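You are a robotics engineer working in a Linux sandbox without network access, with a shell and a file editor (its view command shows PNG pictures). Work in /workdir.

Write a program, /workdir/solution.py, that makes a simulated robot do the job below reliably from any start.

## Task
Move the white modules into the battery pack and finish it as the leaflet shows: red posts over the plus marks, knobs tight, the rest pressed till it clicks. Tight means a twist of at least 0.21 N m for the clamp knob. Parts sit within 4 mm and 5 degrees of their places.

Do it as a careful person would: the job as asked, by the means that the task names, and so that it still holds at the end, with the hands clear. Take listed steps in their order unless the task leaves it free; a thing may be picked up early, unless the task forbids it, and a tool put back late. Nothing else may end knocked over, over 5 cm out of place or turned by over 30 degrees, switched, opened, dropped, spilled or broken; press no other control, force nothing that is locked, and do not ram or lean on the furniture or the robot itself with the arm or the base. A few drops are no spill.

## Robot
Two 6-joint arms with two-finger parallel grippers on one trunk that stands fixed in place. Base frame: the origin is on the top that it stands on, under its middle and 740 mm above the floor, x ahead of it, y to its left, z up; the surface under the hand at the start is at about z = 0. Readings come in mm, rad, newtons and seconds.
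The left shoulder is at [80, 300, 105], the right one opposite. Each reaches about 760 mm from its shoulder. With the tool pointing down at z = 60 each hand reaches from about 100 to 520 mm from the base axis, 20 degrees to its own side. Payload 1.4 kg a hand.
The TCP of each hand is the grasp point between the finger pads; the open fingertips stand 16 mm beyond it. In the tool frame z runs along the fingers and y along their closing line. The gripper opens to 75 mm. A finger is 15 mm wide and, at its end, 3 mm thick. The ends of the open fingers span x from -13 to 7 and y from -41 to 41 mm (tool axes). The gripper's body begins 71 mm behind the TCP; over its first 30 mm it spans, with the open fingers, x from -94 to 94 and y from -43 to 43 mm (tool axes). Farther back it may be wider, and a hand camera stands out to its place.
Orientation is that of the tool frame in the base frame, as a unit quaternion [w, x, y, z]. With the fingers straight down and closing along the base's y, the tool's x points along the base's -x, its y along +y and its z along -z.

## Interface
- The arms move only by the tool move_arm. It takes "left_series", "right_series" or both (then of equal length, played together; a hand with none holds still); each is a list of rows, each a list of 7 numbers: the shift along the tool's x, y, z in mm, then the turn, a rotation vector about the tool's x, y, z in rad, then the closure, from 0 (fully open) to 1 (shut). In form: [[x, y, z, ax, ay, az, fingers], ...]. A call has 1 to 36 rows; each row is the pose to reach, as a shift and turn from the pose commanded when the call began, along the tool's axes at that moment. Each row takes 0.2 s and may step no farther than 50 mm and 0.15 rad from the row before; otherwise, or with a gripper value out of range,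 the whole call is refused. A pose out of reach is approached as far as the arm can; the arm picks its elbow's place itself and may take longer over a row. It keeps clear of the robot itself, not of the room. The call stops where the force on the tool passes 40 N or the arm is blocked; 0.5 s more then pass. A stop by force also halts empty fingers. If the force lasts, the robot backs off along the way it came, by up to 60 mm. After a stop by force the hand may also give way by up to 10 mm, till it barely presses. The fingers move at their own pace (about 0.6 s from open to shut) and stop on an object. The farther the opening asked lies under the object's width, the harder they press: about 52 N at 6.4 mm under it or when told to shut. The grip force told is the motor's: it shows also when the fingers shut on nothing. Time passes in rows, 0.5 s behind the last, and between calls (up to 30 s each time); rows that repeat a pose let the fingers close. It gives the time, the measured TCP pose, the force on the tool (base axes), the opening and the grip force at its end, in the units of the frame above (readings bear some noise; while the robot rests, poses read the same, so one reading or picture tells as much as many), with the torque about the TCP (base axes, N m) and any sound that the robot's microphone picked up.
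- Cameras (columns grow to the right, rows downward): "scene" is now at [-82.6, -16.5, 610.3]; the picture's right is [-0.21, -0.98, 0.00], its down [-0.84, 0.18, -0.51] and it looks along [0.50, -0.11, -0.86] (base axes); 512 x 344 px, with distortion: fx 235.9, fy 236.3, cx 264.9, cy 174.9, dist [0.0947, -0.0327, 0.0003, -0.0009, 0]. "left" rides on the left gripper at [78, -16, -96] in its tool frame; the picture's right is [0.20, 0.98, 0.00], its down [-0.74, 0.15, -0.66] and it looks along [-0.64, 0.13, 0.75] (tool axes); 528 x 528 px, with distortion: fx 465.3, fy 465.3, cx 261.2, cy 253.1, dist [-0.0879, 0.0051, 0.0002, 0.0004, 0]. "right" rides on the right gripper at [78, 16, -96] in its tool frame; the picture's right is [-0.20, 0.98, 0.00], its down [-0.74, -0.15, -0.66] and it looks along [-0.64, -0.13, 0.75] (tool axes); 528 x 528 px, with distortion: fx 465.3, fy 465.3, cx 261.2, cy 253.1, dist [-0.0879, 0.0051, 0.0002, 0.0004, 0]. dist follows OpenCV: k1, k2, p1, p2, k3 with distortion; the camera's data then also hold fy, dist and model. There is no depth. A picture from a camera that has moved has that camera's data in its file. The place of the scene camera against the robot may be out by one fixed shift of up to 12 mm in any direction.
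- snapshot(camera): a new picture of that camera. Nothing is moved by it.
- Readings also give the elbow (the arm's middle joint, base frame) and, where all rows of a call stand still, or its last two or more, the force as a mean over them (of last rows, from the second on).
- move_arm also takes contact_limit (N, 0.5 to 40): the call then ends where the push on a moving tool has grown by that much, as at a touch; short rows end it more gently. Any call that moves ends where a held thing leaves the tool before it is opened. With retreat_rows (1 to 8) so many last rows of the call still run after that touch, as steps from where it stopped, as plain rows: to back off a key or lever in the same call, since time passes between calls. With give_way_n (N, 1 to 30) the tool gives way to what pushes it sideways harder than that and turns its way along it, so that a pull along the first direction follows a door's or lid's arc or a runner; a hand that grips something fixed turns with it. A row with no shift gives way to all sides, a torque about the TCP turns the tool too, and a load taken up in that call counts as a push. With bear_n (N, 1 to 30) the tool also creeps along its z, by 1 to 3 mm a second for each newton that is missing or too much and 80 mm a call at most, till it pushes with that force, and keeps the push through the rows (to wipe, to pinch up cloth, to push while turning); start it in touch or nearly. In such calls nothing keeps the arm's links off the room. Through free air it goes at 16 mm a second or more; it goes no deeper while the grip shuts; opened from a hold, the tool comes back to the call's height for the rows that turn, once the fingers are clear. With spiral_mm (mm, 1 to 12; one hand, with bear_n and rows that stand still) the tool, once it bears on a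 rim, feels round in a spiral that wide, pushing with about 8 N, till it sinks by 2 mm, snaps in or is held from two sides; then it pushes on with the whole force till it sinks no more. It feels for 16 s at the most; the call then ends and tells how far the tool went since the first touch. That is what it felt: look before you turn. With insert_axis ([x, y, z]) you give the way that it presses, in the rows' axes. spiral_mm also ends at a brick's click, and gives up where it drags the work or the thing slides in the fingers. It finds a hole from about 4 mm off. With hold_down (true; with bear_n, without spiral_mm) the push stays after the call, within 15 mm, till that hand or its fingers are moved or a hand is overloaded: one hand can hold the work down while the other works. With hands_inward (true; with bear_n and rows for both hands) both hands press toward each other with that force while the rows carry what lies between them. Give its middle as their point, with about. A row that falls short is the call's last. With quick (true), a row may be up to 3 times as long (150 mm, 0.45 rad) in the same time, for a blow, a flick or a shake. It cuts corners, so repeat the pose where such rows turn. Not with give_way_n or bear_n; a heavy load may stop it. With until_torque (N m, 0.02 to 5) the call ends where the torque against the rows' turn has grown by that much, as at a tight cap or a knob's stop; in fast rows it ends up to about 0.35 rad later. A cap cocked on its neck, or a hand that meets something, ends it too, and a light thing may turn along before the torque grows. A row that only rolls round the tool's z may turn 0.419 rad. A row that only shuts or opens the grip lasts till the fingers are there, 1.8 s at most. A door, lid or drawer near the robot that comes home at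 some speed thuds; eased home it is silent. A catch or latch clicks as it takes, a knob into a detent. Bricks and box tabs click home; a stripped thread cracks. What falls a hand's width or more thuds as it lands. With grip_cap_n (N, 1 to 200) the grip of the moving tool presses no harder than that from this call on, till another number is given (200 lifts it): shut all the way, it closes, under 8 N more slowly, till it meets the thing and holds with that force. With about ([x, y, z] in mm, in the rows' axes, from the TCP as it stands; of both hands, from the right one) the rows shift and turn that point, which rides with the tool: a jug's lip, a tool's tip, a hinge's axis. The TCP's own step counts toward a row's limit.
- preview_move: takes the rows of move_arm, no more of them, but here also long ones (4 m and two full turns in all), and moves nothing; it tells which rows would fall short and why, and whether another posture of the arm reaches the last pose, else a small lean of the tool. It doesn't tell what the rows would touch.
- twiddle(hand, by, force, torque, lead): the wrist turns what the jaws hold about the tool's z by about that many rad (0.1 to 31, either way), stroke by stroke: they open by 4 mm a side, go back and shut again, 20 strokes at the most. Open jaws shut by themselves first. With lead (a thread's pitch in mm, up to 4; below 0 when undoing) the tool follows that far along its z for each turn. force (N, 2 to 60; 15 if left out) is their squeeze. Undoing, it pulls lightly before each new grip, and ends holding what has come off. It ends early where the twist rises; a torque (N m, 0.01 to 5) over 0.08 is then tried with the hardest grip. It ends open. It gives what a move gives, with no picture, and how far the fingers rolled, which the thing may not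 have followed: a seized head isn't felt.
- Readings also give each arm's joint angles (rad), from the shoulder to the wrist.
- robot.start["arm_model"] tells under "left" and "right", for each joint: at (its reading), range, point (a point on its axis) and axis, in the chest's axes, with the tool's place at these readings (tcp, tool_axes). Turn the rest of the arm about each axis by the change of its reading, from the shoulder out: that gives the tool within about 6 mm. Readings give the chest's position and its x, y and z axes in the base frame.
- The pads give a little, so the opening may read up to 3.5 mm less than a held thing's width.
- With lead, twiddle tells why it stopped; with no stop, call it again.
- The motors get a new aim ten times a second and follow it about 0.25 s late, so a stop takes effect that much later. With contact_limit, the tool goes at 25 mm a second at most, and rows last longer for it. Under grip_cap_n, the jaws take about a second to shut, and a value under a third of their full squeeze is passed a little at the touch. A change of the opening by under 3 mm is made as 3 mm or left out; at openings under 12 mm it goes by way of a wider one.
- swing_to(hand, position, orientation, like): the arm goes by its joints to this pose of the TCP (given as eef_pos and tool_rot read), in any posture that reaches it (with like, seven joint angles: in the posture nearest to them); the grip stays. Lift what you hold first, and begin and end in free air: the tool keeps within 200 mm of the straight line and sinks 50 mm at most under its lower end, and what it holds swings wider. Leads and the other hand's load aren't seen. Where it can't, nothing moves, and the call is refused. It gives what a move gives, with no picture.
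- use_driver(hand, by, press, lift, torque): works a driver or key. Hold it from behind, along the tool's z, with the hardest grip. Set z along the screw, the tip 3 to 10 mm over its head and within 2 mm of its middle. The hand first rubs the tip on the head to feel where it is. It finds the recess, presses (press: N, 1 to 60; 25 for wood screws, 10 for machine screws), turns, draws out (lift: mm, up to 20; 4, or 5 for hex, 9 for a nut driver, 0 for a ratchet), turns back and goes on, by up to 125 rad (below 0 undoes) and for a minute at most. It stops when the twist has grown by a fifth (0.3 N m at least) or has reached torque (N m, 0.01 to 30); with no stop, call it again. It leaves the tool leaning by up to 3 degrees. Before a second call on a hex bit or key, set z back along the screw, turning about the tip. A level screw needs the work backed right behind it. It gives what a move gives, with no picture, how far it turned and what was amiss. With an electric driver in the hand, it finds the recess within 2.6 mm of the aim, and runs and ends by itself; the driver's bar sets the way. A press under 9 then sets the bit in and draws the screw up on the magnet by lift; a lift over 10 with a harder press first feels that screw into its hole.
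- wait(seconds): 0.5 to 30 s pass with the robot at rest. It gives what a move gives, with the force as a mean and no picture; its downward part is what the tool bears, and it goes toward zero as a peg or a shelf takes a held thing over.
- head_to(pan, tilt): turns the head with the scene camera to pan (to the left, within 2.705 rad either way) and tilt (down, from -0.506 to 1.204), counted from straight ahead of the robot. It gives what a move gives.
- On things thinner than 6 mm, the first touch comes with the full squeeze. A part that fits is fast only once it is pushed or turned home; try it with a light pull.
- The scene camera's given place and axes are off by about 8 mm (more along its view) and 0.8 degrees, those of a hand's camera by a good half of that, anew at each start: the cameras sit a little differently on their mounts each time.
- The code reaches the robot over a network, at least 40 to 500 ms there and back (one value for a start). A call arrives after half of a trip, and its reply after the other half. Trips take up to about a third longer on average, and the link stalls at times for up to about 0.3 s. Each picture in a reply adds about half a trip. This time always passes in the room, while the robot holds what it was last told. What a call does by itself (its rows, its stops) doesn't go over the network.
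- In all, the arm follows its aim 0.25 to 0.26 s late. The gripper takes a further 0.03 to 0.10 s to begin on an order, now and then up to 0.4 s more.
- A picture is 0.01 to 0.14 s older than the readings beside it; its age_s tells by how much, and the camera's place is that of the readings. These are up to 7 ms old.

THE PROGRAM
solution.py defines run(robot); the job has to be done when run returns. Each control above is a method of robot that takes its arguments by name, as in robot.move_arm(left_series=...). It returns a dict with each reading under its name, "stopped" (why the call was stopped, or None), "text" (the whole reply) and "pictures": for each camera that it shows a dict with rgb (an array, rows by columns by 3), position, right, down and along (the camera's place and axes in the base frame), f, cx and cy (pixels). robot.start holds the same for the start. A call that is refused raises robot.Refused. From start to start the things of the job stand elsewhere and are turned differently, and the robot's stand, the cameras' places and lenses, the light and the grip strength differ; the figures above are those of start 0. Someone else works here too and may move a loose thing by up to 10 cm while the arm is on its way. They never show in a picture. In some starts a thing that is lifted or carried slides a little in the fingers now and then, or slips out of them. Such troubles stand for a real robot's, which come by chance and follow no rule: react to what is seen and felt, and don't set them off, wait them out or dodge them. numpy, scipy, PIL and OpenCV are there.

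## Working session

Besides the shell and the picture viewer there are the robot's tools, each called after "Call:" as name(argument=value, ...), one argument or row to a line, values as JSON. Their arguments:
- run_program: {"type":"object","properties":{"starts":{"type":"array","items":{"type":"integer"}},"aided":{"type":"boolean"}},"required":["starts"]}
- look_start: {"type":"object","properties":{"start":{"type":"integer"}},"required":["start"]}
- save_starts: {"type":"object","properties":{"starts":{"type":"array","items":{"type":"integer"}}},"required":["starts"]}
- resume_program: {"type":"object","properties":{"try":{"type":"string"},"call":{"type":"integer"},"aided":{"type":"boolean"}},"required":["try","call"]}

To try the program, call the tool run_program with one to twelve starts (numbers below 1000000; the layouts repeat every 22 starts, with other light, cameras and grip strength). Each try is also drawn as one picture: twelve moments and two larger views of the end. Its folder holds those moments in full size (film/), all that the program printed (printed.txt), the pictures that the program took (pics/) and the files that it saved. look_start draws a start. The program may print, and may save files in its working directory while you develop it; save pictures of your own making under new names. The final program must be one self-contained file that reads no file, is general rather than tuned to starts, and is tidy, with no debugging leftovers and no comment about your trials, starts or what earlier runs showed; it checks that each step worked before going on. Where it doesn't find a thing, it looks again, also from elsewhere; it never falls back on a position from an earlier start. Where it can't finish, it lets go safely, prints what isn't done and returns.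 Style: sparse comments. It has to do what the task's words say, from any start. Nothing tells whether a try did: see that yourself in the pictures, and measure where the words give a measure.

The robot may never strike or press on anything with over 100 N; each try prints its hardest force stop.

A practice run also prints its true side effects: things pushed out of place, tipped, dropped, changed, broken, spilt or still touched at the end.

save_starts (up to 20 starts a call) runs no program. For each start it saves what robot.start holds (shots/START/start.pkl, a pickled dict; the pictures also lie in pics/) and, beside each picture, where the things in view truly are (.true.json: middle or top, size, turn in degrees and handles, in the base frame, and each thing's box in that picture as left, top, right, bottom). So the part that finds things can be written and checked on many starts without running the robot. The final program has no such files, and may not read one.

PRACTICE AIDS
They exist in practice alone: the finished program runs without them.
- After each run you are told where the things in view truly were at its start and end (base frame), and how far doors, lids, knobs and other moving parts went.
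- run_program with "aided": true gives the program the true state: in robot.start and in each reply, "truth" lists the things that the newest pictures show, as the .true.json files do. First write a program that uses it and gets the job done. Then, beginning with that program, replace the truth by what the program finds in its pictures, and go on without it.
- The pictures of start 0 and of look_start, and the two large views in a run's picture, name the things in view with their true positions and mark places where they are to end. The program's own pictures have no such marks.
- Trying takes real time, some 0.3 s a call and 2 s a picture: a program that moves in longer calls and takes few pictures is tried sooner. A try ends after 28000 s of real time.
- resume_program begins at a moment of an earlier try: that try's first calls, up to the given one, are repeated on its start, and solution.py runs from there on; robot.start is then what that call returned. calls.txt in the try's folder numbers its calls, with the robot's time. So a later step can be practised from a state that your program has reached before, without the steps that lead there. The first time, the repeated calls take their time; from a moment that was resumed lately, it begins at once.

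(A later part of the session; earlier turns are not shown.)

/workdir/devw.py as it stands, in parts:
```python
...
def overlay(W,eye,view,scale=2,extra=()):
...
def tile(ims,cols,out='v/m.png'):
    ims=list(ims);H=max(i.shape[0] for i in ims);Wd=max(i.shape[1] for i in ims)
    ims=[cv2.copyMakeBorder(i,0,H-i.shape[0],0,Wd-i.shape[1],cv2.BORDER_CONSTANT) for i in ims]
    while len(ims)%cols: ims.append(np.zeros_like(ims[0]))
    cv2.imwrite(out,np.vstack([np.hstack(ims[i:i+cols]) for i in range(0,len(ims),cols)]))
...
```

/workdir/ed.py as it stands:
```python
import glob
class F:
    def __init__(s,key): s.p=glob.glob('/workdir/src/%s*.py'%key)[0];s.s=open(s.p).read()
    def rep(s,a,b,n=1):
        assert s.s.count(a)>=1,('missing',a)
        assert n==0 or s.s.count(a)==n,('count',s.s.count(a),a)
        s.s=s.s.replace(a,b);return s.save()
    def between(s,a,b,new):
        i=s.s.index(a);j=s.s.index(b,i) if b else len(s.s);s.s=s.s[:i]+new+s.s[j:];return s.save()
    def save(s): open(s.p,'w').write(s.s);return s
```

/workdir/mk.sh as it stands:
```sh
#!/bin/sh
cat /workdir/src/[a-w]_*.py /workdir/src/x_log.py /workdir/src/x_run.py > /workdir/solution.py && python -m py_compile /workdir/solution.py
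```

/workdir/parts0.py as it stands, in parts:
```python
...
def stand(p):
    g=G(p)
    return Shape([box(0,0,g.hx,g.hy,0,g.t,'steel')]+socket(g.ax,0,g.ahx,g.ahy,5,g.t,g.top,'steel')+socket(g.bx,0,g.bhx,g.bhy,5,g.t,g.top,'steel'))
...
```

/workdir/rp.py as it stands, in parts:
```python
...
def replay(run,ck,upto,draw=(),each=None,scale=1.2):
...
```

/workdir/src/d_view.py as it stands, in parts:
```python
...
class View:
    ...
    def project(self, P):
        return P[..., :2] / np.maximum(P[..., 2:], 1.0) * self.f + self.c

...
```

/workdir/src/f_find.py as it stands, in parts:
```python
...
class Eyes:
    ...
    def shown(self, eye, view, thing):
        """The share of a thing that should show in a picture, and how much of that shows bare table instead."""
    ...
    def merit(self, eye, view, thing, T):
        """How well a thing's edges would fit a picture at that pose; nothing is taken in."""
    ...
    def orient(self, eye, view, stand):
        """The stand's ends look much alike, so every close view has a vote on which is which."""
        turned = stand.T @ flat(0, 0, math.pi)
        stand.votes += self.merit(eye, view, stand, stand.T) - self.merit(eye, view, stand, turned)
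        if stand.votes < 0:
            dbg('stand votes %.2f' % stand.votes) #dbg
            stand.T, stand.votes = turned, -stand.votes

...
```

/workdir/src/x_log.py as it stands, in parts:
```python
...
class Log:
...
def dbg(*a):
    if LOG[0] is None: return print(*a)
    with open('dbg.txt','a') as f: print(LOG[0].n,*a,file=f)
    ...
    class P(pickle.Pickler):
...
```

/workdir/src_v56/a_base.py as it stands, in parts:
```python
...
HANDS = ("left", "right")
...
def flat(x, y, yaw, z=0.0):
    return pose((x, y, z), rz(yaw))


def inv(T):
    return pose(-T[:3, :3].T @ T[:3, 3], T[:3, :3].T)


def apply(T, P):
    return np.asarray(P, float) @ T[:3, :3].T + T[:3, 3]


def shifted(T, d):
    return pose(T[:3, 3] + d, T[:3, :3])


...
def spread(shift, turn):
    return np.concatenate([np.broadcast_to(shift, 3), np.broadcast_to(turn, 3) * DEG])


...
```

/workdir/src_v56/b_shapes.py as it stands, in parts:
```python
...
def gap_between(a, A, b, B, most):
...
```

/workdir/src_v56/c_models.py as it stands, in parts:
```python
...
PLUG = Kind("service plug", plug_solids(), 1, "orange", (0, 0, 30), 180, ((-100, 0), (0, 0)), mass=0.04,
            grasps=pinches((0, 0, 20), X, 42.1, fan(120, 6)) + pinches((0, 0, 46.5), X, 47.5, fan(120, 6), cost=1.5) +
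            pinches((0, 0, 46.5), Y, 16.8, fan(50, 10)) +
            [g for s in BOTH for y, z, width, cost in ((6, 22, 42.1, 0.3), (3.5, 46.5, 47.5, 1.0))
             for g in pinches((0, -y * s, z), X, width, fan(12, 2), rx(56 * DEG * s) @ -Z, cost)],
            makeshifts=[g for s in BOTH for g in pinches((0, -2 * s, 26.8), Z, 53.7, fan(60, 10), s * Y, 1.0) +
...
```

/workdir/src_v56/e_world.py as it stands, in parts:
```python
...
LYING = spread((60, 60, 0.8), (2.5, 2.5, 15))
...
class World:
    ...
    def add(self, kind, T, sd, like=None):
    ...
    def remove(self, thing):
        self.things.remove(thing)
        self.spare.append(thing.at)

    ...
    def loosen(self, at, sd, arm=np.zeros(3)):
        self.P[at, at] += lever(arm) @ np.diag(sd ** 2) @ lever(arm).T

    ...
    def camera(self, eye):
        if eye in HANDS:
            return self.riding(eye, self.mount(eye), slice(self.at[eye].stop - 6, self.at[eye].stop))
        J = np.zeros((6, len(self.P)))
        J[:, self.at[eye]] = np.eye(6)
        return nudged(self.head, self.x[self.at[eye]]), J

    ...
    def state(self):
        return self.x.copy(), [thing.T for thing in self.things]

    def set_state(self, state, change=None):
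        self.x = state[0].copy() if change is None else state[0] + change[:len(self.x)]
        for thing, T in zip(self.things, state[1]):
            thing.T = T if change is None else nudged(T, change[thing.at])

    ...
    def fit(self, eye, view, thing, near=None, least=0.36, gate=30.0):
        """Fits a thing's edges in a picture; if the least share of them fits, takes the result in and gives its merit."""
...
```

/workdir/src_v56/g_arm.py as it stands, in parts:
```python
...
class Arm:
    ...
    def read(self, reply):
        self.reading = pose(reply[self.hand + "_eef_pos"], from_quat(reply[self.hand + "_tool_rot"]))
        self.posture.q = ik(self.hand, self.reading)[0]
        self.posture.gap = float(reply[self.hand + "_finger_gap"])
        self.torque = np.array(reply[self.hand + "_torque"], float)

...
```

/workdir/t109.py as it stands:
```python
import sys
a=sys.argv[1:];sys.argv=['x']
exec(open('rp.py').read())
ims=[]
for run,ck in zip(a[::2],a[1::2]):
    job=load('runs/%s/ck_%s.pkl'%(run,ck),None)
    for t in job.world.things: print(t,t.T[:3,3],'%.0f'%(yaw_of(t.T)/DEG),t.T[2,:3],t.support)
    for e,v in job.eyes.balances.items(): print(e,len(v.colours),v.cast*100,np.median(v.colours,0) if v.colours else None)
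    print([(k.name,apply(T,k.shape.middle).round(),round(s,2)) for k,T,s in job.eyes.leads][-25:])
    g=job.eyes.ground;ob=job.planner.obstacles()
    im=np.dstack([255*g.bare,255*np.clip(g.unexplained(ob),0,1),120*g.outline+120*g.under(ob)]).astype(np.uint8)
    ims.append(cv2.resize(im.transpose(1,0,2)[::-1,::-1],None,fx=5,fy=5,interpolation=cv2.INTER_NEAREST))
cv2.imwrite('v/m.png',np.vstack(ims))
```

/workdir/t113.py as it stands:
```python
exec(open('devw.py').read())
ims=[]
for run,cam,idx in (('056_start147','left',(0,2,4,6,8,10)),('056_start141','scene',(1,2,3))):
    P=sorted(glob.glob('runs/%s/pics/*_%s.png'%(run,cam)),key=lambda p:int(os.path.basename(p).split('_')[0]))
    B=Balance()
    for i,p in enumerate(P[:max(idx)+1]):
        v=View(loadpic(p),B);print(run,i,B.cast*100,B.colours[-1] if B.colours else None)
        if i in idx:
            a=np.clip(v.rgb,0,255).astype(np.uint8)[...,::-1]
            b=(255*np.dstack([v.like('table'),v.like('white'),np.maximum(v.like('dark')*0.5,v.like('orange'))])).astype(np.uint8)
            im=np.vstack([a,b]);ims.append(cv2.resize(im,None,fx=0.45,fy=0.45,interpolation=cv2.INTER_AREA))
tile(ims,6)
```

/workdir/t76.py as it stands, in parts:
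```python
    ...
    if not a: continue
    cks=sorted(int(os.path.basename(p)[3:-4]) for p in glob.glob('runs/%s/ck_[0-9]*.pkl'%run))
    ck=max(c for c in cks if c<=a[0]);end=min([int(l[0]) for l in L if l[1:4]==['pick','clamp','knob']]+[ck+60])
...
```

View /workdir/v/m.png

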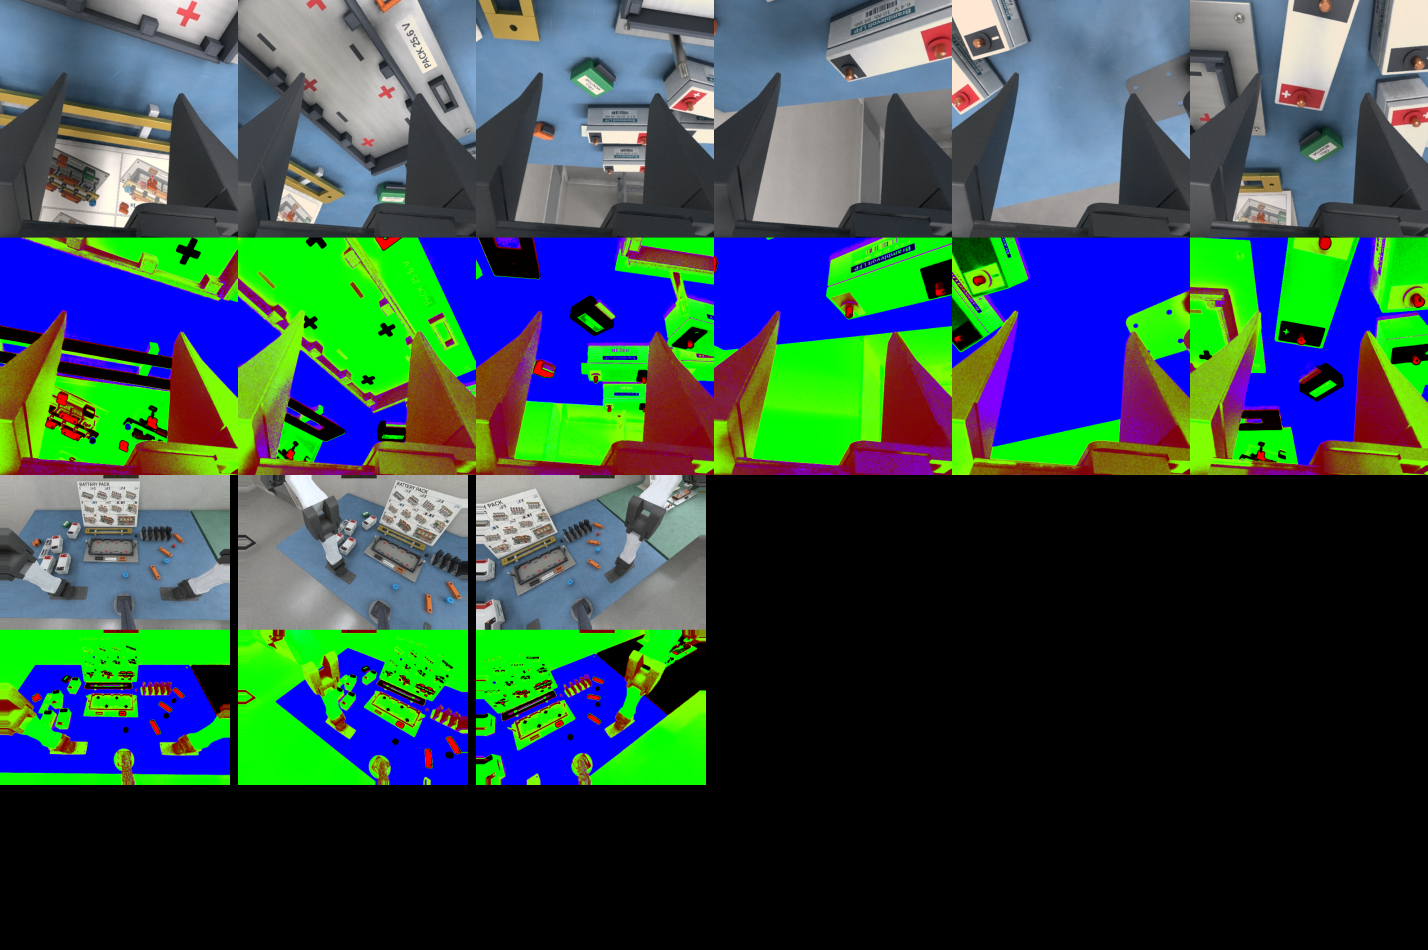

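```bash
cd /workdir; export OMP_NUM_THREADS=1 OPENBLAS_NUM_THREADS=1; python - <<'EOF'
from ed import F
F('d').rep('''        self.rgb = cv2.remap(rgb.astype(np.float32), mx, my, cv2.INTER_CUBIC, borderMode=cv2.BORDER_REPLICATE) * gain
''','''        rgb = np.minimum(rgb * gain / gain.min(), 255)
        self.rgb = cv2.remap(rgb, mx, my, cv2.INTER_CUBIC, borderMode=cv2.BORDER_REPLICATE) * gain.min()
''')
EOF
./mk.sh; python t113.py >/dev/null; python t109.py 056_start146 750 056_start146 847; grep -nE "TROUBLE|perched|DISPROVED|search" runs/056_start146/dbg.txt | head -70
```

```text
chassis [351.47 282.58  -0.3 ] -88 [0. 0. 1.] 3
module [346.94 381.39  10.52] -88 [0. 0. 1.] 3
cooling spacer [350.85 281.57   8.47] -88 [0. 0. 1.] 3
cooling spacer [353.82 216.62   8.8 ] -88 [-0. -0.  1.] 3
cooling spacer [347.83 347.87   8.37] 92 [-0.  0.  1.] 3
cooling spacer [357.36 150.61   8.92] 92 [ 0. -0.  1.] 3
cooling spacer [346.07 414.02   8.39] 92 [-0. -0.  1.] 3
spacer rack [390.74 -86.06  -0.14] 91 [-0. -0.  1.] 3
module [356.41 183.18  10.73] 92 [-0.  0.  1.] 3
clamp frame [352.09 282.15  67.15] 92 [ 0. -0.  1.] 3
frame rest [491.63 273.52  -0.4 ] 96 [-0. -0.  1.] 3
red cap [312.79 182.17  70.3 ] -178 [-0.    0.01  1.  ] 3
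leaflet [562. 248.   0.] -89 [0. 0. 1.] 0
busbar link [397.31 218.44  70.88] -88 [0.01 0.01 1.  ] 3
clamp knob [344.49 442.82  75.43] -2 [0.01 0.   1.  ] 3
clamp knob [357.94 123.04  75.3 ] -56 [-0. -0.  1.] 3
black cap [304.4  379.87  70.45] 152 [0. 0. 1.] 3
cell monitor [254.27 353.26  11.54] 92 [0. 0. 1.] 3
plug stand [343.62 680.01  -0.42] -5 [-0.   -0.01  1.  ] 2
busbar link [391.81 350.57  70.74] -87 [0. 0. 1.] 3
busbar link [308.4  280.98  70.69] 92 [-0.  0.  1.] 3
module [353.53 248.97  10.68] -88 [ 0. -0.  1.] 3
module [350.86 315.74  10.56] 92 [-0. -0.  1.] 3
left 141 [0. 0.] [ 70.  91. 112.]
right 36 [0. 0.] [ 77.5 107.5 134. ]
scene 6 [0. 0.] [ 67.5  99.  125. ]
[('service plug', array([141., -75.,  27.]), 0.46), ('service plug', array([280., -28.,  27.]), 0.43), ('service plug', array([265., -71.,  27.]), 0.57), ('service plug', array([155., -91.,  27.]), 0.28), ('service plug', array([433., 670.,  13.]), 0.6), ('service plug', array([418., 660.,  27.]), 0.53), ('service plug', array([366., 594.,  13.]), 0.17), ('service plug', array([ 69., 114.,  27.]), 0.47), ('service plug', array([149., -69.,  27.]), 0.22), ('service plug', array([430., 670.,  13.]), 0.36), ('service plug', array([422., 670.,  27.]), 0.31), ('service plug', array([431., 669.,  13.]), 0.52), ('service plug', array([435., 655.,  27.]), 0.46), ('service plug', array([431., 654.,  27.]), 0.24), ('service plug', array([433., 667.,  13.]), 0.22), ('service plug', array([433., 649.,  27.]), 0.21), ('service plug', array([436., 664.,  13.]), 0.17), ('service plug', array([433., 652.,  27.]), 0.29), ('service plug', array([431., 664.,  13.]), 0.2), ('service plug', array([432., 665.,  13.]), 0.51), ('service plug', array([440., 668.,  27.]), 0.33), ('service plug', array([433., 661.,  13.]), 0.42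), ('service plug', array([439., 653.,  27.]), 0.26), ('service plug', array([431., 665.,  13.]), 0.51), ('service plug', array([425., 648.,  27.]), 0.5)]
chassis [348.05 281.64  -0.28] -88 [0. 0. 1.] 3
module [343.54 380.44  10.53] -88 [0. 0. 1.] 3
cooling spacer [347.43 280.63   8.5 ] -88 [0. 0. 1.] 3
cooling spacer [350.38 215.67   8.83] -88 [-0. -0.  1.] 3
cooling spacer [344.42 346.93   8.39] 92 [-0.  0.  1.] 3
cooling spacer [353.92 149.67   8.94] 92 [ 0. -0.  1.] 3
cooling spacer [342.68 413.07   8.39] 92 [-0. -0.  1.] 3
spacer rack [387.43 -87.46  -0.15] 91 [-0. -0.  1.] 3
module [352.96 182.24  10.76] 92 [-0.  0.  1.] 3
clamp frame [348.67 281.3   67.23] 92 [ 0. -0.  1.] 3
frame rest [488.25 272.1   -0.39] 96 [-0. -0.  1.] 3
red cap [309.32 181.19  70.54] -178 [-0.    0.01  1.  ] 3
leaflet [562. 248.   0.] -89 [0. 0. 1.] 0
busbar link [393.88 217.5   70.92] -88 [0.01 0.01 1.  ] 3
clamp knob [341.13 441.89  75.45] -2 [0.01 0.   1.  ] 3
clamp knob [354.54 122.11  75.32] -56 [-0.  0.  1.] 3
black cap [300.99 378.94  70.47] 152 [0. 0. 1.] 3
cell monitor [250.86 352.33  11.58] 92 [0. 0. 1.] 3
plug stand [340.03 678.22  -0.36] -5 [-0. -0.  1.] 3
busbar link [388.41 349.64  70.75] -87 [0. 0. 1.] 3
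busbar link [304.98 280.06  70.72] 92 [-0.  0.  1.] 3
module [350.1  248.03  10.7 ] -88 [ 0. -0.  1.] 3
module [347.45 314.8   10.58] 92 [-0. -0.  1.] 3
left 157 [0. 0.] [ 70.  93. 112.]
right 50 [0. 0.] [ 80.  110.5 137.5]
scene 9 [0. 0.] [ 68.  99. 126.]
[('service plug', array([428., 663.,  16.]), 0.99), ('service plug', array([419., 652.,  27.]), 0.57), ('service plug', array([429., 662.,  13.]), 0.5), ('service plug', array([421., 653.,  23.]), 0.55), ('service plug', array([419., 653.,  27.]), 0.41), ('service plug', array([428., 664.,  14.]), 0.96), ('service plug', array([427., 663.,  14.]), 0.97), ('service plug', array([427., 662.,  16.]), 0.97), ('service plug', array([428., 663.,  15.]), 0.96), ('service plug', array([426., 660.,  17.]), 0.49), ('service plug', array([428., 664.,  14.]), 0.59), ('service plug', array([427., 662.,  13.]), 0.5), ('service plug', array([417., 648.,  27.]), 0.55), ('service plug', array([417., 651.,  27.]), 0.4), ('service plug', array([421., 652.,  23.]), 0.53), ('service plug', array([427., 663.,  15.]), 0.29), ('service plug', array([422., 657.,  18.]), 0.33), ('service plug', array([430., 663.,  13.]), 0.51), ('service plug', array([414., 657.,  27.]), 0.5), ('service plug', array([415., 652.,  23.]), 0.44), ('service plug', array([411., 659.,  27.]), 0.29), ('service plug', array([426., 664.,  15.]), 0.87), ('service plug', array([429., 665.,  13.]), 0.89), ('service plug', array([427., 664.,  14.]), 0.89), ('service plug', array([427., 664.,  14.]), 0.89)]
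3:32 search ['plug stand', 'cell monitor', 'module', 'service plug', 'busbar link', 'black cap', 'clamp knob'] [ 220. -170.    0.]
4:34 search ['plug stand', 'cell monitor', 'module', 'service plug', 'busbar link', 'black cap', 'clamp knob'] [ 380. -280.    0.]
6:37 search ['plug stand', 'cell monitor', 'module', 'service plug', 'busbar link'] [420. 650.   0.]
7:39 search ['module', 'busbar link', 'service plug'] [ 70. 100.   0.]
8:42 search ['module', 'service plug'] [270. -70.   0.]
9:44 search ['module', 'service plug'] [140. -70.   0.]
10:47 search ['module', 'service plug'] [310. 950.   0.]
11:49 search ['module', 'service plug'] [50. 60.  0.]
12:51 search ['module', 'service plug'] [200. 630.   0.]
13:54 search ['service plug'] [280. -20.   0.]
14:57 search ['service plug'] [440. 670.   0.]
15:59 search ['service plug'] [710. 550.   0.]
101:261 TROUBLE the fingers do not get round the cooling spacer
292:752 search ['service plug'] [430. 670.   0.]
293:755 search ['service plug'] [270. -70.   0.]
294:759 search ['service plug'] [ 70. 100.   0.]
295:763 search ['service plug'] [140. -80.   0.]
296:766 search ['service plug'] [50. 60.  0.]
297:769 search ['service plug'] [280. -20.   0.]
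298:772 search ['service plug'] [420. 640.   0.]
299:776 search ['service plug'] [160. -30.   0.]
300:780 search ['service plug'] [360. 590.   0.]
301:782 search ['service plug'] [ 70. 120.   0.]
302:785 search ['service plug'] [260. -80.   0.]
303:788 search ['service plug'] [ 110. -420.    0.]
304:797 perched service plug 0.31 [427.8 662.6  15.9] [0.  1.  0.1] []
305:797 search ['service plug'] [440. 680.   0.]
306:801 perched service plug 0.31 [429.  663.2  15.2] [0.  1.  0.1] []
307:801 search ['service plug'] [140. -80.   0.]
308:806 perched service plug 0.30 [428.7 661.3  14.1] [-0.1  1.   0.1] []
309:806 search ['service plug'] [50. 50.  0.]
310:810 perched service plug 0.31 [427.5 661.9  16.4] [0.  1.  0.2] []
311:810 search ['service plug'] [290. -10.   0.]
312:813 perched service plug 0.50 [428.5 663.2  14.7] [0.  1.  0.2] []
313:813 search ['service plug'] [360. 590.   0.]
314:816 perched service plug 0.49 [427.7 663.1  16.2] [0.  1.  0.2] []
315:816 search ['service plug'] [150. -30.   0.]
316:819 perched service plug 0.48 [428.  663.9  13.9] [-0.   1.   0.1] []
317:819 search ['service plug'] [430. 670.   0.]
318:821 perched service plug 0.48 [427.4 663.   14.2] [0.  1.  0.1] []
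319:821 search ['service plug'] [ 70. 130.   0.]
320:824 perched service plug 0.48 [426.6 662.   16.1] [-0.   1.   0.1] []
321:824 search ['service plug'] [270. -80.   0.]
322:826 perched service plug 0.48 [427.7 662.9  14.9] [-0.   1.   0.1] []
323:826 search ['service plug'] [ 160. -110.    0.]
324:829 perched service plug 0.25 [426.3 660.3  16.8] [ 0.1 -1.   0.2] []
325:829 search ['service plug'] [200. 690.   0.]
326:832 perched service plug 0.30 [428.  663.7  13.8] [-0.   1.   0.1] []
327:832 search ['service plug'] [50. 50.  0.]
328:834 perched service plug 0.14 [427.  663.2  15.3] [ 0.  -1.   0.1] []
329:834 search ['service plug'] [360. 590.   0.]
330:837 perched service plug 0.17 [422.2 657.4  18.4] [-0.1  1.   0.1] []
331:837 search ['service plug'] [290. -10.   0.]
332:840 perched service plug 0.43 [426.  663.7  14.5] [-0.1  1.   0.1] []
333:840 search ['service plug'] [440. 660.   0.]
334:842 perched service plug 0.45 [429.1 665.1  12.8] [-0.  1.  0.] []
335:842 search ['service plug'] [710. 550.   0.]
336:845 perched service plug 0.45 [427.4 664.3  13.8] [0.  1.  0.1] []
337:845 search ['service plug'] [680. -30.   0.]
338:847 perched service plug 0.45 [427.3 664.1  13.8] [0.  1.  0.1] []
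339:847 search ['service plug'] [760. -70.   0.]
340:847 TROUBLE no service plug was found within reach
342:850 perched service plug 0.55 [427.4 664.9  13.4] [-0.1  1.   0. ] []
343:850 search ['service plug'] [430. 660.   0.]
344:853 perched service plug 0.55 [427.3 664.3  13.1] [-0.  1.  0.] []
345:853 search ['service plug'] [270. -70.   0.]
346:857 perched service plug 0.28 [424.6 661.5  15.7] [-0.1  1.   0.1] []
347:857 search ['service plug'] [ 70. 100.   0.]
348:861 perched service plug 0.26 [419.9 658.4  18.9] [-0.2  1.   0.2] []
349:861 search ['service plug'] [140. -80.   0.]
```

```bash
cd /workdir; export OMP_NUM_THREADS=1 OPENBLAS_NUM_THREADS=1; cat > t114.py <<'EOF'
import sys
sys.argv=['x']
exec(open('rp.py').read())
IM=[]
_c=Eyes.confirm
def confirm(self,eye,view,kind,T,doubt=None):
    if kind is PLUG and eye in HANDS:
        W=self.world;st,P=W.state(),W.P.copy()
        t=W.add(kind,T,doubt if doubt is not None else LYING)
        sh=self.shown(eye,view,t);m=W.fit(eye,view,t,spread(3,3),0.1)
        gaps={o.kind.name:round(gap_between(kind.shape,t.T,o.shape,o.T,1),1) for o in W.things if o is not t and gap_between(kind.shape,t.T,o.shape,o.T,1)<1}
        print('confirm',apply(T,kind.shape.middle),'shown',sh,'merit',m,apply(t.T,kind.shape.middle),t.T[2,:3]*10,gaps)
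        if len(IM)<4:
            im=overlay(W,eye,view,2.5);p=(np.array([view.w,view.h])-view.project(apply(inv(W.camera(eye)[0]),(400,670,10))))*2.5
            x,y=np.clip(p-350,0,im.shape[0]-700).astype(int);IM.append(im[y:y+700,x:x+700])
        W.remove(t);W.set_state(st);W.P=P
    return _c(self,eye,view,kind,T,doubt)
Eyes.confirm=confirm
job=replay('056_start146',750,820)
tile(IM,2)
EOF
python t114.py 2>&1 | tail -40; grep -n "STAND" src/*.py | head -30
```

```text
776 search ['service plug'] [160. -30.   0.]
confirm [433.46 664.49  12.58] shown (0.4166666567325592, 0.06492684036493301) merit 0.6146547054565616 [433.92 667.94  13.07] [-0.06 -9.88 -1.55] {'plug stand': np.float64(-6.7)}
confirm [429.93 654.01  26.85] shown (0.5959596037864685, 0.23654809594154358) merit 0.39008896590770714 [430.56 653.83  26.84] [-0.19  0.12 10.  ] {'plug stand': np.float64(-3.5)}
780 search ['service plug'] [360. 590.   0.]
782 search ['service plug'] [ 70. 120.   0.]
785 search ['service plug'] [260. -80.   0.]
788 search ['service plug'] [ 110. -420.    0.]
confirm [429.62 663.19  12.58] shown (0.9879518151283264, 0.06317472457885742) merit 0.4266086943413632 [432.99 668.54  13.1 ] [ 0.03 -9.89 -1.49] {'plug stand': np.float64(-6.1)}
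confirm [422.06 652.14  26.85] shown (0.9821958541870117, 0.16608501970767975) merit 0.3165416197238432 [417.1  654.27  26.33] [-0.48 -0.99  9.94] {'plug stand': np.float64(-7.7)}
confirm [421.25 653.59  26.85] shown (0.9520958065986633, 0.12151725590229034) merit 0.2694543068364507 [419.24 654.54  27.36] [-0.49 -1.02 -9.94] {'plug stand': np.float64(-6.5)}
confirm [420.87 651.5   22.63] shown (0.9901639223098755, 0.15261544287204742) merit 0.20072175217829197 [418.58 649.53  23.25] [-9.94 -0.09  1.12] {'plug stand': np.float64(-2.8)}
confirm [430.21 665.19  13.56] shown (0.9905063509941101, 0.0015082437312230468) merit 0.5923258969767935 [431.86 667.93  10.56] [-0.06 10.    0.23] {'plug stand': np.float64(-6.1)}
797 perched service plug 0.31 [430.21 665.19  13.56] [-0.02  1.    0.03] []
797 search ['service plug'] [440. 680.   0.]
confirm [428.49 663.74  15.64] shown (0.0, 0.0) merit None [428.49 663.74  15.64] [-0.47  9.87  1.56] {'plug stand': np.float64(-4.9)}
801 perched service plug 0.31 [428.49 663.74  15.64] [-0.05  0.99  0.16] []
801 search ['service plug'] [140. -80.   0.]
confirm [430.   665.22  14.21] shown (0.0, 0.0) merit None [430.   665.22  14.21] [-0.23  9.97  0.73] {'plug stand': np.float64(-6.7)}
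806 perched service plug 0.31 [430.   665.22  14.21] [-0.02  1.    0.07] []
806 search ['service plug'] [50. 50.  0.]
confirm [429.29 664.87  14.47] shown (0.0, 0.0) merit None [429.29 664.87  14.47] [0.06 9.92 1.25] {'plug stand': np.float64(-6.3)}
810 perched service plug 0.31 [429.29 664.87  14.47] [0.01 0.99 0.13] []
810 search ['service plug'] [290. -10.   0.]
confirm [422.79 650.51  26.85] shown (0.9195402264595032, 0.07071106135845184) merit 0.4338315935259045 [421.09 652.23  26.79] [0.24 0.39 9.99] {'plug stand': np.float64(-5.7)}
confirm [431.27 662.59  12.58] shown (0.9233871102333069, 0.09001783281564713) merit 0.37805888651686564 [429.53 664.86  14.48] [-0.33 -9.97 -0.75] {'plug stand': np.float64(-6.8)}
confirm [424.15 649.97  26.85] shown (0.9405204653739929, 0.09239302575588226) merit 0.230777454667614 [423.23 649.63  26.84] [ 0.12 -0.56 -9.98] {'plug stand': np.float64(-4.7)}
confirm [424.57 651.29  22.63] shown (0.9963099360466003, 0.12666766345500946) merit 0.14347086932122385 [422.72 649.64  22.61] [-9.96 -0.13  0.87] {'plug stand': np.float64(-2.9)}
confirm [426.33 661.33  17.75] shown (0.8587360382080078, 0.005089808255434036) merit 0.6056461592059073 [429.51 666.77  11.44] [-0.02  9.99  0.44] {'plug stand': np.float64(-5.9)}
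813 perched service plug 0.50 [426.33 661.33  17.75] [0.01 0.99 0.17] []
813 search ['service plug'] [360. 590.   0.]
confirm [428.32 663.23  16.37] shown (0.0, 0.0) merit None [428.32 663.23  16.37] [0.18 9.88 1.51] {'plug stand': np.float64(-5.1)}
816 perched service plug 0.49 [428.32 663.23  16.37] [0.02 0.99 0.15] []
816 search ['service plug'] [150. -30.   0.]
confirm [429.35 662.43  12.58] shown (1.0, 0.07350045442581177) merit 0.38878734126064723 [431.25 667.34  13.2 ] [-0.02 -9.92 -1.29] {'plug stand': np.float64(-6.2)}
confirm [419.35 651.95  26.85] shown (0.9792284965515137, 0.166563481092453) merit 0.2765939395379765 [415.22 652.72  26.15] [-0.36 -0.9   9.95] {'plug stand': np.float64(-7.7)}
confirm [420.85 652.78  22.63] shown (0.9902912378311157, 0.14932610094547272) merit 0.21036342377239134 [416.2  647.86  23.06] [-9.94 -0.09  1.07] {'plug stand': np.float64(-3.0)}
confirm [418.68 653.5   26.85] shown (0.9402984976768494, 0.1300189346075058) merit 0.2547739059990663 [417.59 653.65  27.23] [-0.45 -1.17 -9.92] {'plug stand': np.float64(-6.3)}
confirm [426.4  661.95  16.23] shown (1.0, 6.104161002440378e-05) merit 0.5673150923813931 [430.02 666.77  10.66] [-0.06 10.    0.25] {'plug stand': np.float64(-6.0)}
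819 perched service plug 0.48 [426.4  661.95  16.23] [0.03 1.   0.09] []
819 search ['service plug'] [430. 670.   0.]
src/c_models.py:244:STAND = Kind("plug stand", stand_solids(), 1, "steel", (0, 0, 4), 360)
src/c_models.py:250:KINDS = (CHASSIS, FRAME, MODULE, LINK, PLUG, MONITOR, STAND, KNOB, RED_CAP, FULL_RACK, RACK, SPACER, REST, BLACK_CAP, LEAFLET)
src/f_find.py:247:SEARCH_ORDER = ((CHASSIS,), (FRAME, MODULE, FULL_RACK), (LEAFLET,), (LINK, PLUG, MONITOR, KNOB), (STAND,), (SPACER, RED_CAP, BLACK_CAP))
src/f_find.py:321:            elif thing.loose or thing.kind is STAND:
src/f_find.py:332:            if thing.kind is STAND:
src/f_find.py:406:                    if kind is STAND:
src/k_work.py:49:                   for stand in self.world.all(STAND) for turn in (0, math.pi) if kind in (MONITOR, PLUG)]
```

View /workdir/v/m.png

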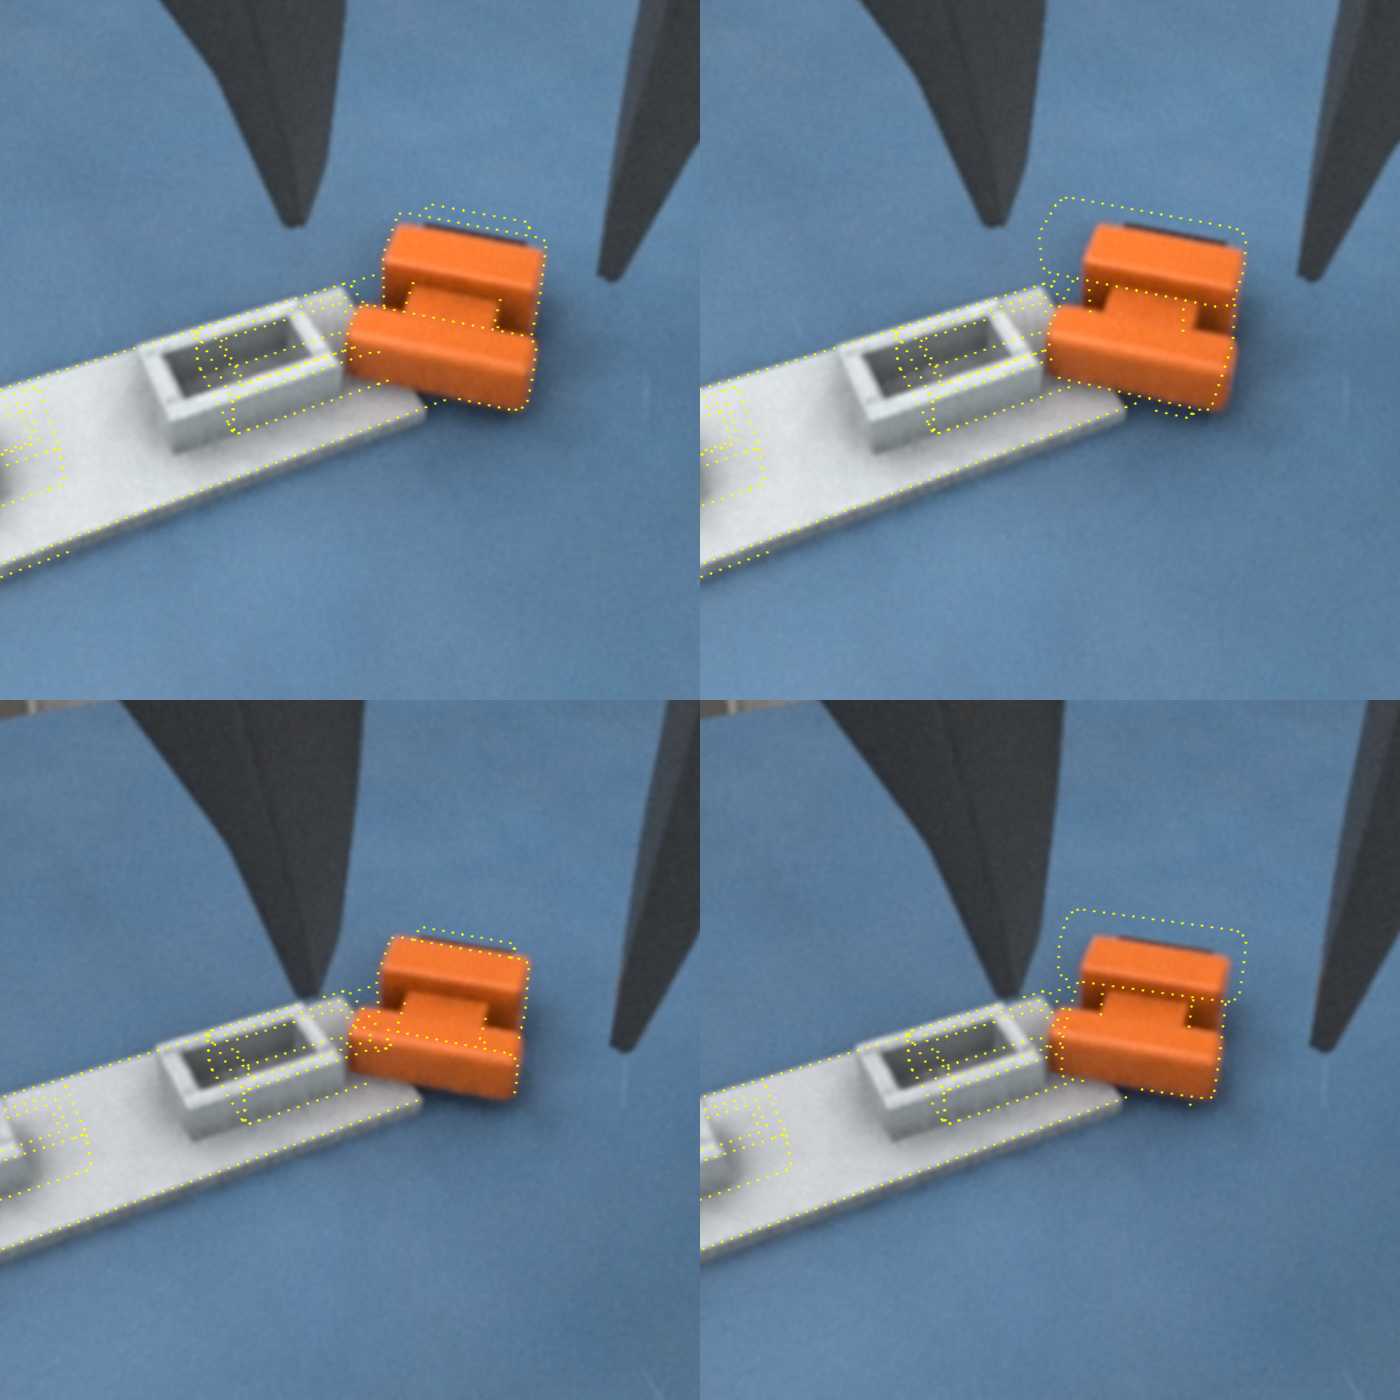

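```bash
cd /workdir; export OMP_NUM_THREADS=1 OPENBLAS_NUM_THREADS=1; grep -n "def stand_solids" -A14 src/c_models.py; sed -n 1,140p src/k_work.py; cat src/e_world.py | sed -n '/def fit/,$p'
```

```text
117:def stand_solids():
118-    return [box(0, 0, 84.2, 26, 0, 4, "steel")] + socket(-44, 0, 26.5, 10.5, 5, 4, 16, "steel") + \
119-        socket(44, 0, 21.6, 13.5, 5, 4, 16, "steel")
120-
121-
122-def rack_solids():
123-    return [box(0, 0, 105, 40, 0, 6, "steel")] + [box(k * 44 + s * 9.9, 0, 1.7, 30, 6, 21.6, "shiny") for k in range(-2, 3) for s in BOTH]
124-
125-
126-def rest_solids():
127-    return [box(s * 100, 0, 6, 36, 0, 14, "steel") for s in BOTH] + [box(0, 0, 100, 8, 0, 4, "steel")]
128-
129-
130-def leaflet_solids():
131-    return [Solid([oblong(-218, 218, -2, 170, 0), oblong(-218, 218, 105, 170, 280)], "any", edges=False)]


# The job: the leaflet's steps, in their order.

NOTCH, KNOB_GAP, KNOB_TOOL = 7.2 * DEG, 48.0, 112.0
THREAD_TOP, PITCH, TIGHT = 82.3, 1.0, 0.4
CLICKING = (LINK, RED_CAP, BLACK_CAP, MONITOR, PLUG)


class Seat:
    """A part's place in the chassis; where its mouth is open to one side, the part passes it that wide along x."""

    def __init__(self, kind, x, y, z, mouth, yaw=0.0, wide=0.0):
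        self.kind, self.local, self.mouth, self.wide = kind, flat(x, y, yaw, z), mouth, wide
        self.thing, self.meant, self.fast, self.turns, self.presses = None, None, False, 0.0, 0


def leaflet_steps():
    return [[Seat(MODULE, (k - 1.5) * BAY, 0, FLOOR, 18, k * math.pi) for k in range(4)],
            [Seat(SPACER, k * BAY, 0, FLOOR, 57, wide=2.5 * int(k / 2)) for k in range(-2, 3)],
            [Seat(FRAME, 0, 0, 68, 16)],
            [Seat(KNOB, s * STUD, 0, THREAD_TOP, 2) for s in BOTH],
            [Seat(LINK, k * BAY, POST if k else -POST, 70.5, 11.5) for k in range(-1, 2)],
            [Seat(RED_CAP, 1.5 * BAY, -POST, 70.3, 11.7)],
            [Seat(BLACK_CAP, -1.5 * BAY, -POST, 70.3, 11.7)],
            [Seat(MONITOR, -75, -94, 12, 9.2)],
            [Seat(PLUG, 75, -94, 12, 9.2)]]


class Job(Handler):
    def __init__(self, robot):
        super().__init__(robot)
        self.steps, self.promise = leaflet_steps(), None

    def seat_pose(self, seat):
        T = self.chassis.T @ seat.local
        if seat.kind in (LINK, RED_CAP, BLACK_CAP):
            posts = np.array([apply(inv(T) @ module.T, (0, s * POST, 59.5)) for module in self.world.all(MODULE) for s in BOTH])
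            posts = posts[np.linalg.norm(posts, axis=1) < 45]
            slope = (posts[-1, 1] - posts[0, 1]) / (posts[-1, 0] - posts[0, 0]) if len(posts) > 1 else 0.0
            T = T @ flat(*posts.mean(0)[:2], slope)
        return T

    def route(self, thing, seats):
        kind = thing.kind
        goals = [Stop(functools.partial(self.seat_pose, seat), turn, seat.mouth, self.chassis, seat)
                 for seat in seats for turn in turns_of(kind)]
        sockets = [Stop(lambda s=stand: s.T @ pose((44 if kind is PLUG else -44, 0, 6.7)), turn, 9.3, stand)
                   for stand in self.world.all(STAND) for turn in (0, math.pi) if kind in (MONITOR, PLUG)]
        return self.planner.route(thing, goals, sockets)

    def adopt(self, thing, route):
        """Takes a route as the plan; where it costs more than the last plan promised, that one is not to be made again."""
        planned_for, cost, tools = self.promise or (None, 0.0, [])
        if planned_for is thing and route.cost > cost + 2:
            dbg('LETDOWN %.1f %.1f' % (cost, route.cost)) #dbg
            self.planner.failures += tools
        self.promise = (thing, route.cost, route.tools)
        return route

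    def clicked(self, arm, most, least=8):
        """Presses harder step by step; gives whether a click was heard."""
        with contextlib.suppress(Trouble):
            for force in range(least, most + 1, 4):
                if arm.heard("snap", "click"):
                    break
                arm.follow([arm.joints_for(shifted(arm.tool, (0, 0, -2)))], push=force)
                dbg('press', force, arm.tool[:3, 3], arm.sounds) #dbg
        return arm.heard("snap", "click")

    def is_on_rim(self, arm):
        """Whether the plug fails to yield; it sticks so early that only pressing tells, and pressed hard on the rim it tips."""
        self.clicked(arm, 8)
        height = arm.tool[2, 3]
        return not self.clicked(arm, 20, 12) and height - arm.tool[2, 3] < 3

    def pushed_in(self, thing, stop):
        """Presses a part that has found its way in."""
        seat, arm, inside = stop.seat, self.arms[thing.hand], min(stop.mouth - 3, 8)
        if self.height_over(thing, stop) > (stop.mouth - 0.5 if seat.kind is PLUG else inside):
            return False
        seat.presses += 1
        if seat.kind is PLUG and seat.presses < 6 and self.is_on_rim(arm):
            inside = -np.inf
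        elif seat.kind in CLICKING:
            seat.fast = self.clicked(arm, 28, max(8, int(arm.push) + 4))
        else:
            self.clicked(arm, 8)
            inside = 3.5 if seat.kind is FRAME else inside
            seat.fast = self.height_over(thing, stop) < inside
            dbg('depth %.1f' % self.height_over(thing, stop)) #dbg
        if not seat.fast:
            arm.follow([arm.posture.q], push=3)
        return seat.fast or seat.kind in CLICKING and self.height_over(thing, stop) < inside

    def fit_in(self, thing, stop):
        seat, hand = stop.seat, thing.hand
        self.enter(thing, stop, functools.partial(self.start_thread if seat.kind is KNOB else self.pushed_in, thing, stop))
        seat.thing, seat.meant = thing, inv(self.chassis.T) @ stop.pose()
        self.let_go(thing, stop)
        self.check(seat, hand)

    def sits(self, seat):
        """Whether a part is in its place or, if it has yet to click, at least stuck in it."""
        off, slack = difference(inv(self.chassis.T) @ seat.thing.T, seat.meant), seat.kind in CLICKING and not seat.fast
        if np.linalg.norm(off[:3]) > 1.8 or np.linalg.norm(off[3:5]) > 2 * DEG: dbg('sits', mmdeg(off)) #dbg
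        return np.linalg.norm(off[:3]) < 3.5 + 5 * slack and np.linalg.norm(off[3:5]) < (4 + 18 * slack) * DEG

    def check(self, seat, hand):
        """Looks whether a part sits in its place; a small one that shows in no picture is judged by how it went in."""
        thing, seen = seat.thing, False
        for aside in (0, 0.6, -0.6):
            if aside:
                dbg('NOT SEEN SEATED') #dbg
                self.world.loosen(thing.at, spread(1.5, 2))
                hand = self.bring_camera(thing.T[:3, 3], 240, aside)
            if hand and self.sees(hand, thing, self.eyes.take(hand)):
                seen = True
                if self.sits(seat):
                    return
        if seen or not seat.fast or seat.kind in LARGE:
            if not seen:
                self.eyes.lose(thing)
            self.unseat(seat)

    @staticmethod
    def unseat(seat):
        seat.thing.loose = True
        seat.thing, seat.fast, seat.turns = None, False, 0.0
        raise Trouble(f"the {seat.kind.name} does not sit in its place")

    def press_home(self, seat):
        """Presses a part from above with the shut fingers till it clicks."""
        thing, heard, proud = seat.thing, False, []
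        obstacles = self.planner.obstacles(without=thing)
        for x in {LINK: (0, -22, 22), MONITOR: (0, -18, 18)}.get(seat.kind, (0, 0)):
            top = (x, 0, thing.shape.high[2])
            tools = [pose(apply(thing.T, top), down(yaw, lean)) @ pose((0, 0, -16))
                     for lean in (0, 0.2, -0.2, 0.45, -0.45, 0.7, -0.7) for yaw in np.arange(12) * math.pi / 6]
            options = [(min(self.planner.margin(hand, shifted(T, (0, 0, 20))), 0.3) + T[2, 2] ** 2 - 0.1 * (hand in self.parked), hand, T)
    def fit(self, eye, view, thing, near=None, least=0.36, gate=30.0):
        """Fits a thing's edges in a picture; if the least share of them fits, takes the result in and gives its merit."""
        start, change = self.state(), np.zeros(len(self.P))
        index = self.things.index(thing) if thing else len(self.things) + 1 + (eye == "right") * (1 + len(LINKS))
        floor = np.diag((spread(0.12, 0.08) if eye in HANDS else spread(1.5, 0.8)) ** 2)
        C, M, H = self.relative(eye, thing)
        S = H @ self.P @ H.T + floor
        edges = Edges(view, C, self.scene(eye), index, step=5 if eye in HANDS else 2.5, most=220)
        if len(edges) < 8:
            return None
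        searched = S
        if near is not None:
            N = both_turned(C).T @ np.diag(near ** -2.0) @ both_turned(C)
            searched = np.linalg.inv(np.linalg.inv(S) + N)
        offset, doubt = self.sweep(view, edges, M, searched)
        for sigma in (doubt, 1.2, 0.7) if doubt > 1.5 else (1.3, 0.7):
            pull = np.linalg.solve(S, offset)
            change = self.P @ H.T @ pull
            self.set_state(start, change)
            C, M, H = self.relative(eye, thing)
            S, base = H @ self.P @ H.T + floor, H @ change
            edges = Edges(view, C, self.scene(eye), index, step=3.5 if eye in HANDS else 2, most=500)
            if len(edges) < 8:
                self.set_state(start)
                return None
            edges.search(view, math.ceil(2 * sigma + 1.5))
            offset = base + floor @ pull
            for wide in (1.5, 1, 1):
                moved = nudged(M, offset - base)
                Q, r, w = edges.errors(view, moved, wide * sigma)
                if thing is None:
                    w = w * (edges.points[:, 2] > -42) * edges.telling
                J = edges.jacobian(view, Q, moved[:3, 3])
                weighted = J.T * w * min(1, edges.length / 25) / (0.3 + 0.3 * sigma) ** 2
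                A = weighted @ J
                offset = S @ np.linalg.solve(np.eye(6) + A @ S, A @ offset + weighted @ r)
        pull = np.linalg.solve(S, offset)
        faint = min(0.3, (0.4 * edges.telling.sum() + 4) / ((~edges.telling).sum() + 1))
        counted = np.where(edges.telling, 1.0, faint) * (True if thing else edges.points[:, 2] > -42)
        share = float(counted @ w / (counted.sum() + 2))
        self.last_fit = dict(edges=edges, w=w, M=moved, surprise=float(pull @ offset), share=share) #dbg
        if share < least or pull @ offset > gate:
            self.set_state(start)
            return None
        PH = self.P @ H.T
        self.set_state(start, PH @ pull)
        self.P -= PH @ np.linalg.solve(np.eye(6) + A @ S, A) @ PH.T
        self.P = (self.P + self.P.T) / 2
        return share - 0.004 * pull @ offset
```

```bash
cd /workdir; export OMP_NUM_THREADS=1 OPENBLAS_NUM_THREADS=1; python - <<'EOF'
from ed import F
F('f').between('    def orient(self, eye, view, stand):','    def find_ends','''    def orient(self, eye, view, stand):
        """The stand's ends look much alike and its long edges fit anywhere along them, so close views try it turned and shifted."""
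        poses = [[stand.T @ flat(x, 0, turn) for x in (0, -8, 8, -16, 16, -24, 24)] for turn in (0, math.pi)]
        self.world.loosen(stand.at, spread(3 * np.abs(stand.T[:3, 0]), 0))
        merits = np.array([[self.merit(eye, view, stand, T) - 0.04 * (k > 0) for k, T in enumerate(row)] for row in poses])
        stand.votes += merits[0].max() - merits[1].max()
        way = int(stand.votes < 0)
        dbg('stand', stand.T[:3, 3], (100 * merits).astype(int).tolist(), '%.2f' % stand.votes, 'MOVED' * bool(way or merits[way].argmax())) #dbg
        stand.T, stand.votes = poses[way][merits[way].argmax()], abs(stand.votes)
        self.world.fit(eye, view, stand)

''')
EOF
./mk.sh; cat > t115.py <<'EOF'
# surveys' pictures through the present code, with the logged poses (no planning)
import sys
a=sys.argv[1:];sys.argv=['x']
exec(open('rp.py').read())
import time
for run in a:
    print(run);t=time.time()
    cks=sorted(int(p.split('_')[-1][:-4]) for p in glob.glob('runs/%s/ck_[0-9]*.pkl'%run))
    import io,contextlib
    b=io.StringIO()
    with contextlib.redirect_stdout(b):
        try: replay(run,0,cks[1])
        except Exception as e: print('stand ERR',repr(e))
    print(''.join(l+'\n' for l in b.getvalue().splitlines() if 'stand [' in l or 'DIVERG' in l or 'ERR' in l),end='');print('%.0fs'%(time.time()-t))
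EOF
python t115.py 056_start146 056_start140 056_start142 056_start143 056_start144 > v/a.txt 2>&1 & python t115.py 056_start145 056_start148 056_start149 053_start134 053_start135 > v/b.txt 2>&1; wait; cat v/a.txt v/b.txt; grep -h "route" runs/05[236]*/dbg.txt | head -5
```

```text
056_start146
37 stand [347.91 684.73  -0.06] [[53, 45, 51, 39, 57, 37, 55], [55, 47, 54, 43, 59, 40, 56]] -0.03 MOVED
DIVERGED at 47 snapshot move_arm
27s
056_start140
32 stand [323.36 411.95   0.13] [[54, 49, 46, 33, 37, 27, 34], [56, 50, 49, 32, 33, 27, 32]] -0.03 MOVED
38 stand [322.99 411.14   0.05] [[60, 53, 52, 40, 39, 37, 39], [63, 57, 55, 40, 41, 38, 40]] -0.01 MOVED
54 stand [325.19 411.02   0.02] [[63, 47, 46, 42, 45, 38, 36], [57, 58, 47, 47, 39, 41, 35]] 0.06 
62 stand [325.62 410.93   0.07] [[59, 52, 52, 33, 29, 25, 26], [54, 41, 46, 34, 28, 25, 25]] 0.11 
DIVERGED at 68 snapshot move_arm
29s
056_start142
32 stand [362.61 464.93   0.05] [[57, 49, 50, 34, 35, 29, 33], [53, 46, 47, 29, 33, 27, 30]] 0.03 
DIVERGED at 37 snapshot move_arm
22s
056_start143
33 stand [369.27 583.19   0.06] [[61, 55, 54, 41, 40, 37, 37], [59, 51, 51, 40, 39, 37, 34]] 0.02 
46 stand [368.7  582.84   0.13] [[72, 65, 65, 37, 44, 33, 39], [67, 60, 60, 34, 38, 32, 37]] 0.07 
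25s
056_start144
36 stand [352.27 185.43   0.06] [[74, 67, 67, 59, 42, 38, 38], [66, 59, 61, 37, 53, 35, 36]] 0.08 
42 stand [351.64 186.8    0.1 ] [[76, 69, 69, 46, 44, 42, 37], [68, 61, 61, 42, 38, 35, 34]] 0.16 
24s
056_start145
DIVERGED at 34 snapshot move_arm
23s
056_start148
33 stand [357.96 585.91   0.09] [[65, 60, 59, 42, 45, 36, 44], [65, 59, 57, 43, 44, 36, 44]] 0.01 
DIVERGED at 36 snapshot move_arm
24s
056_start149
32 stand [366.23 485.43   0.08] [[62, 55, 55, 38, 38, 35, 36], [60, 53, 52, 37, 37, 32, 33]] 0.02 
50 stand [366.18 484.95   0.13] [[69, 50, 52, 39, 48, 31, 38], [56, 49, 51, 35, 40, 24, 34]] 0.14 
26s
053_start134
23s
053_start135
35 stand [360.42 486.22   0.07] [[61, 54, 54, 43, 44, 39, 43], [62, 56, 54, 44, 45, 39, 42]] -0.01 MOVED
47 stand [359.71 485.07   0.16] [[65, 59, 58, 26, 40, 22, 41], [71, 64, 63, 31, 39, 25, 41]] -0.06 MOVED
27s
```

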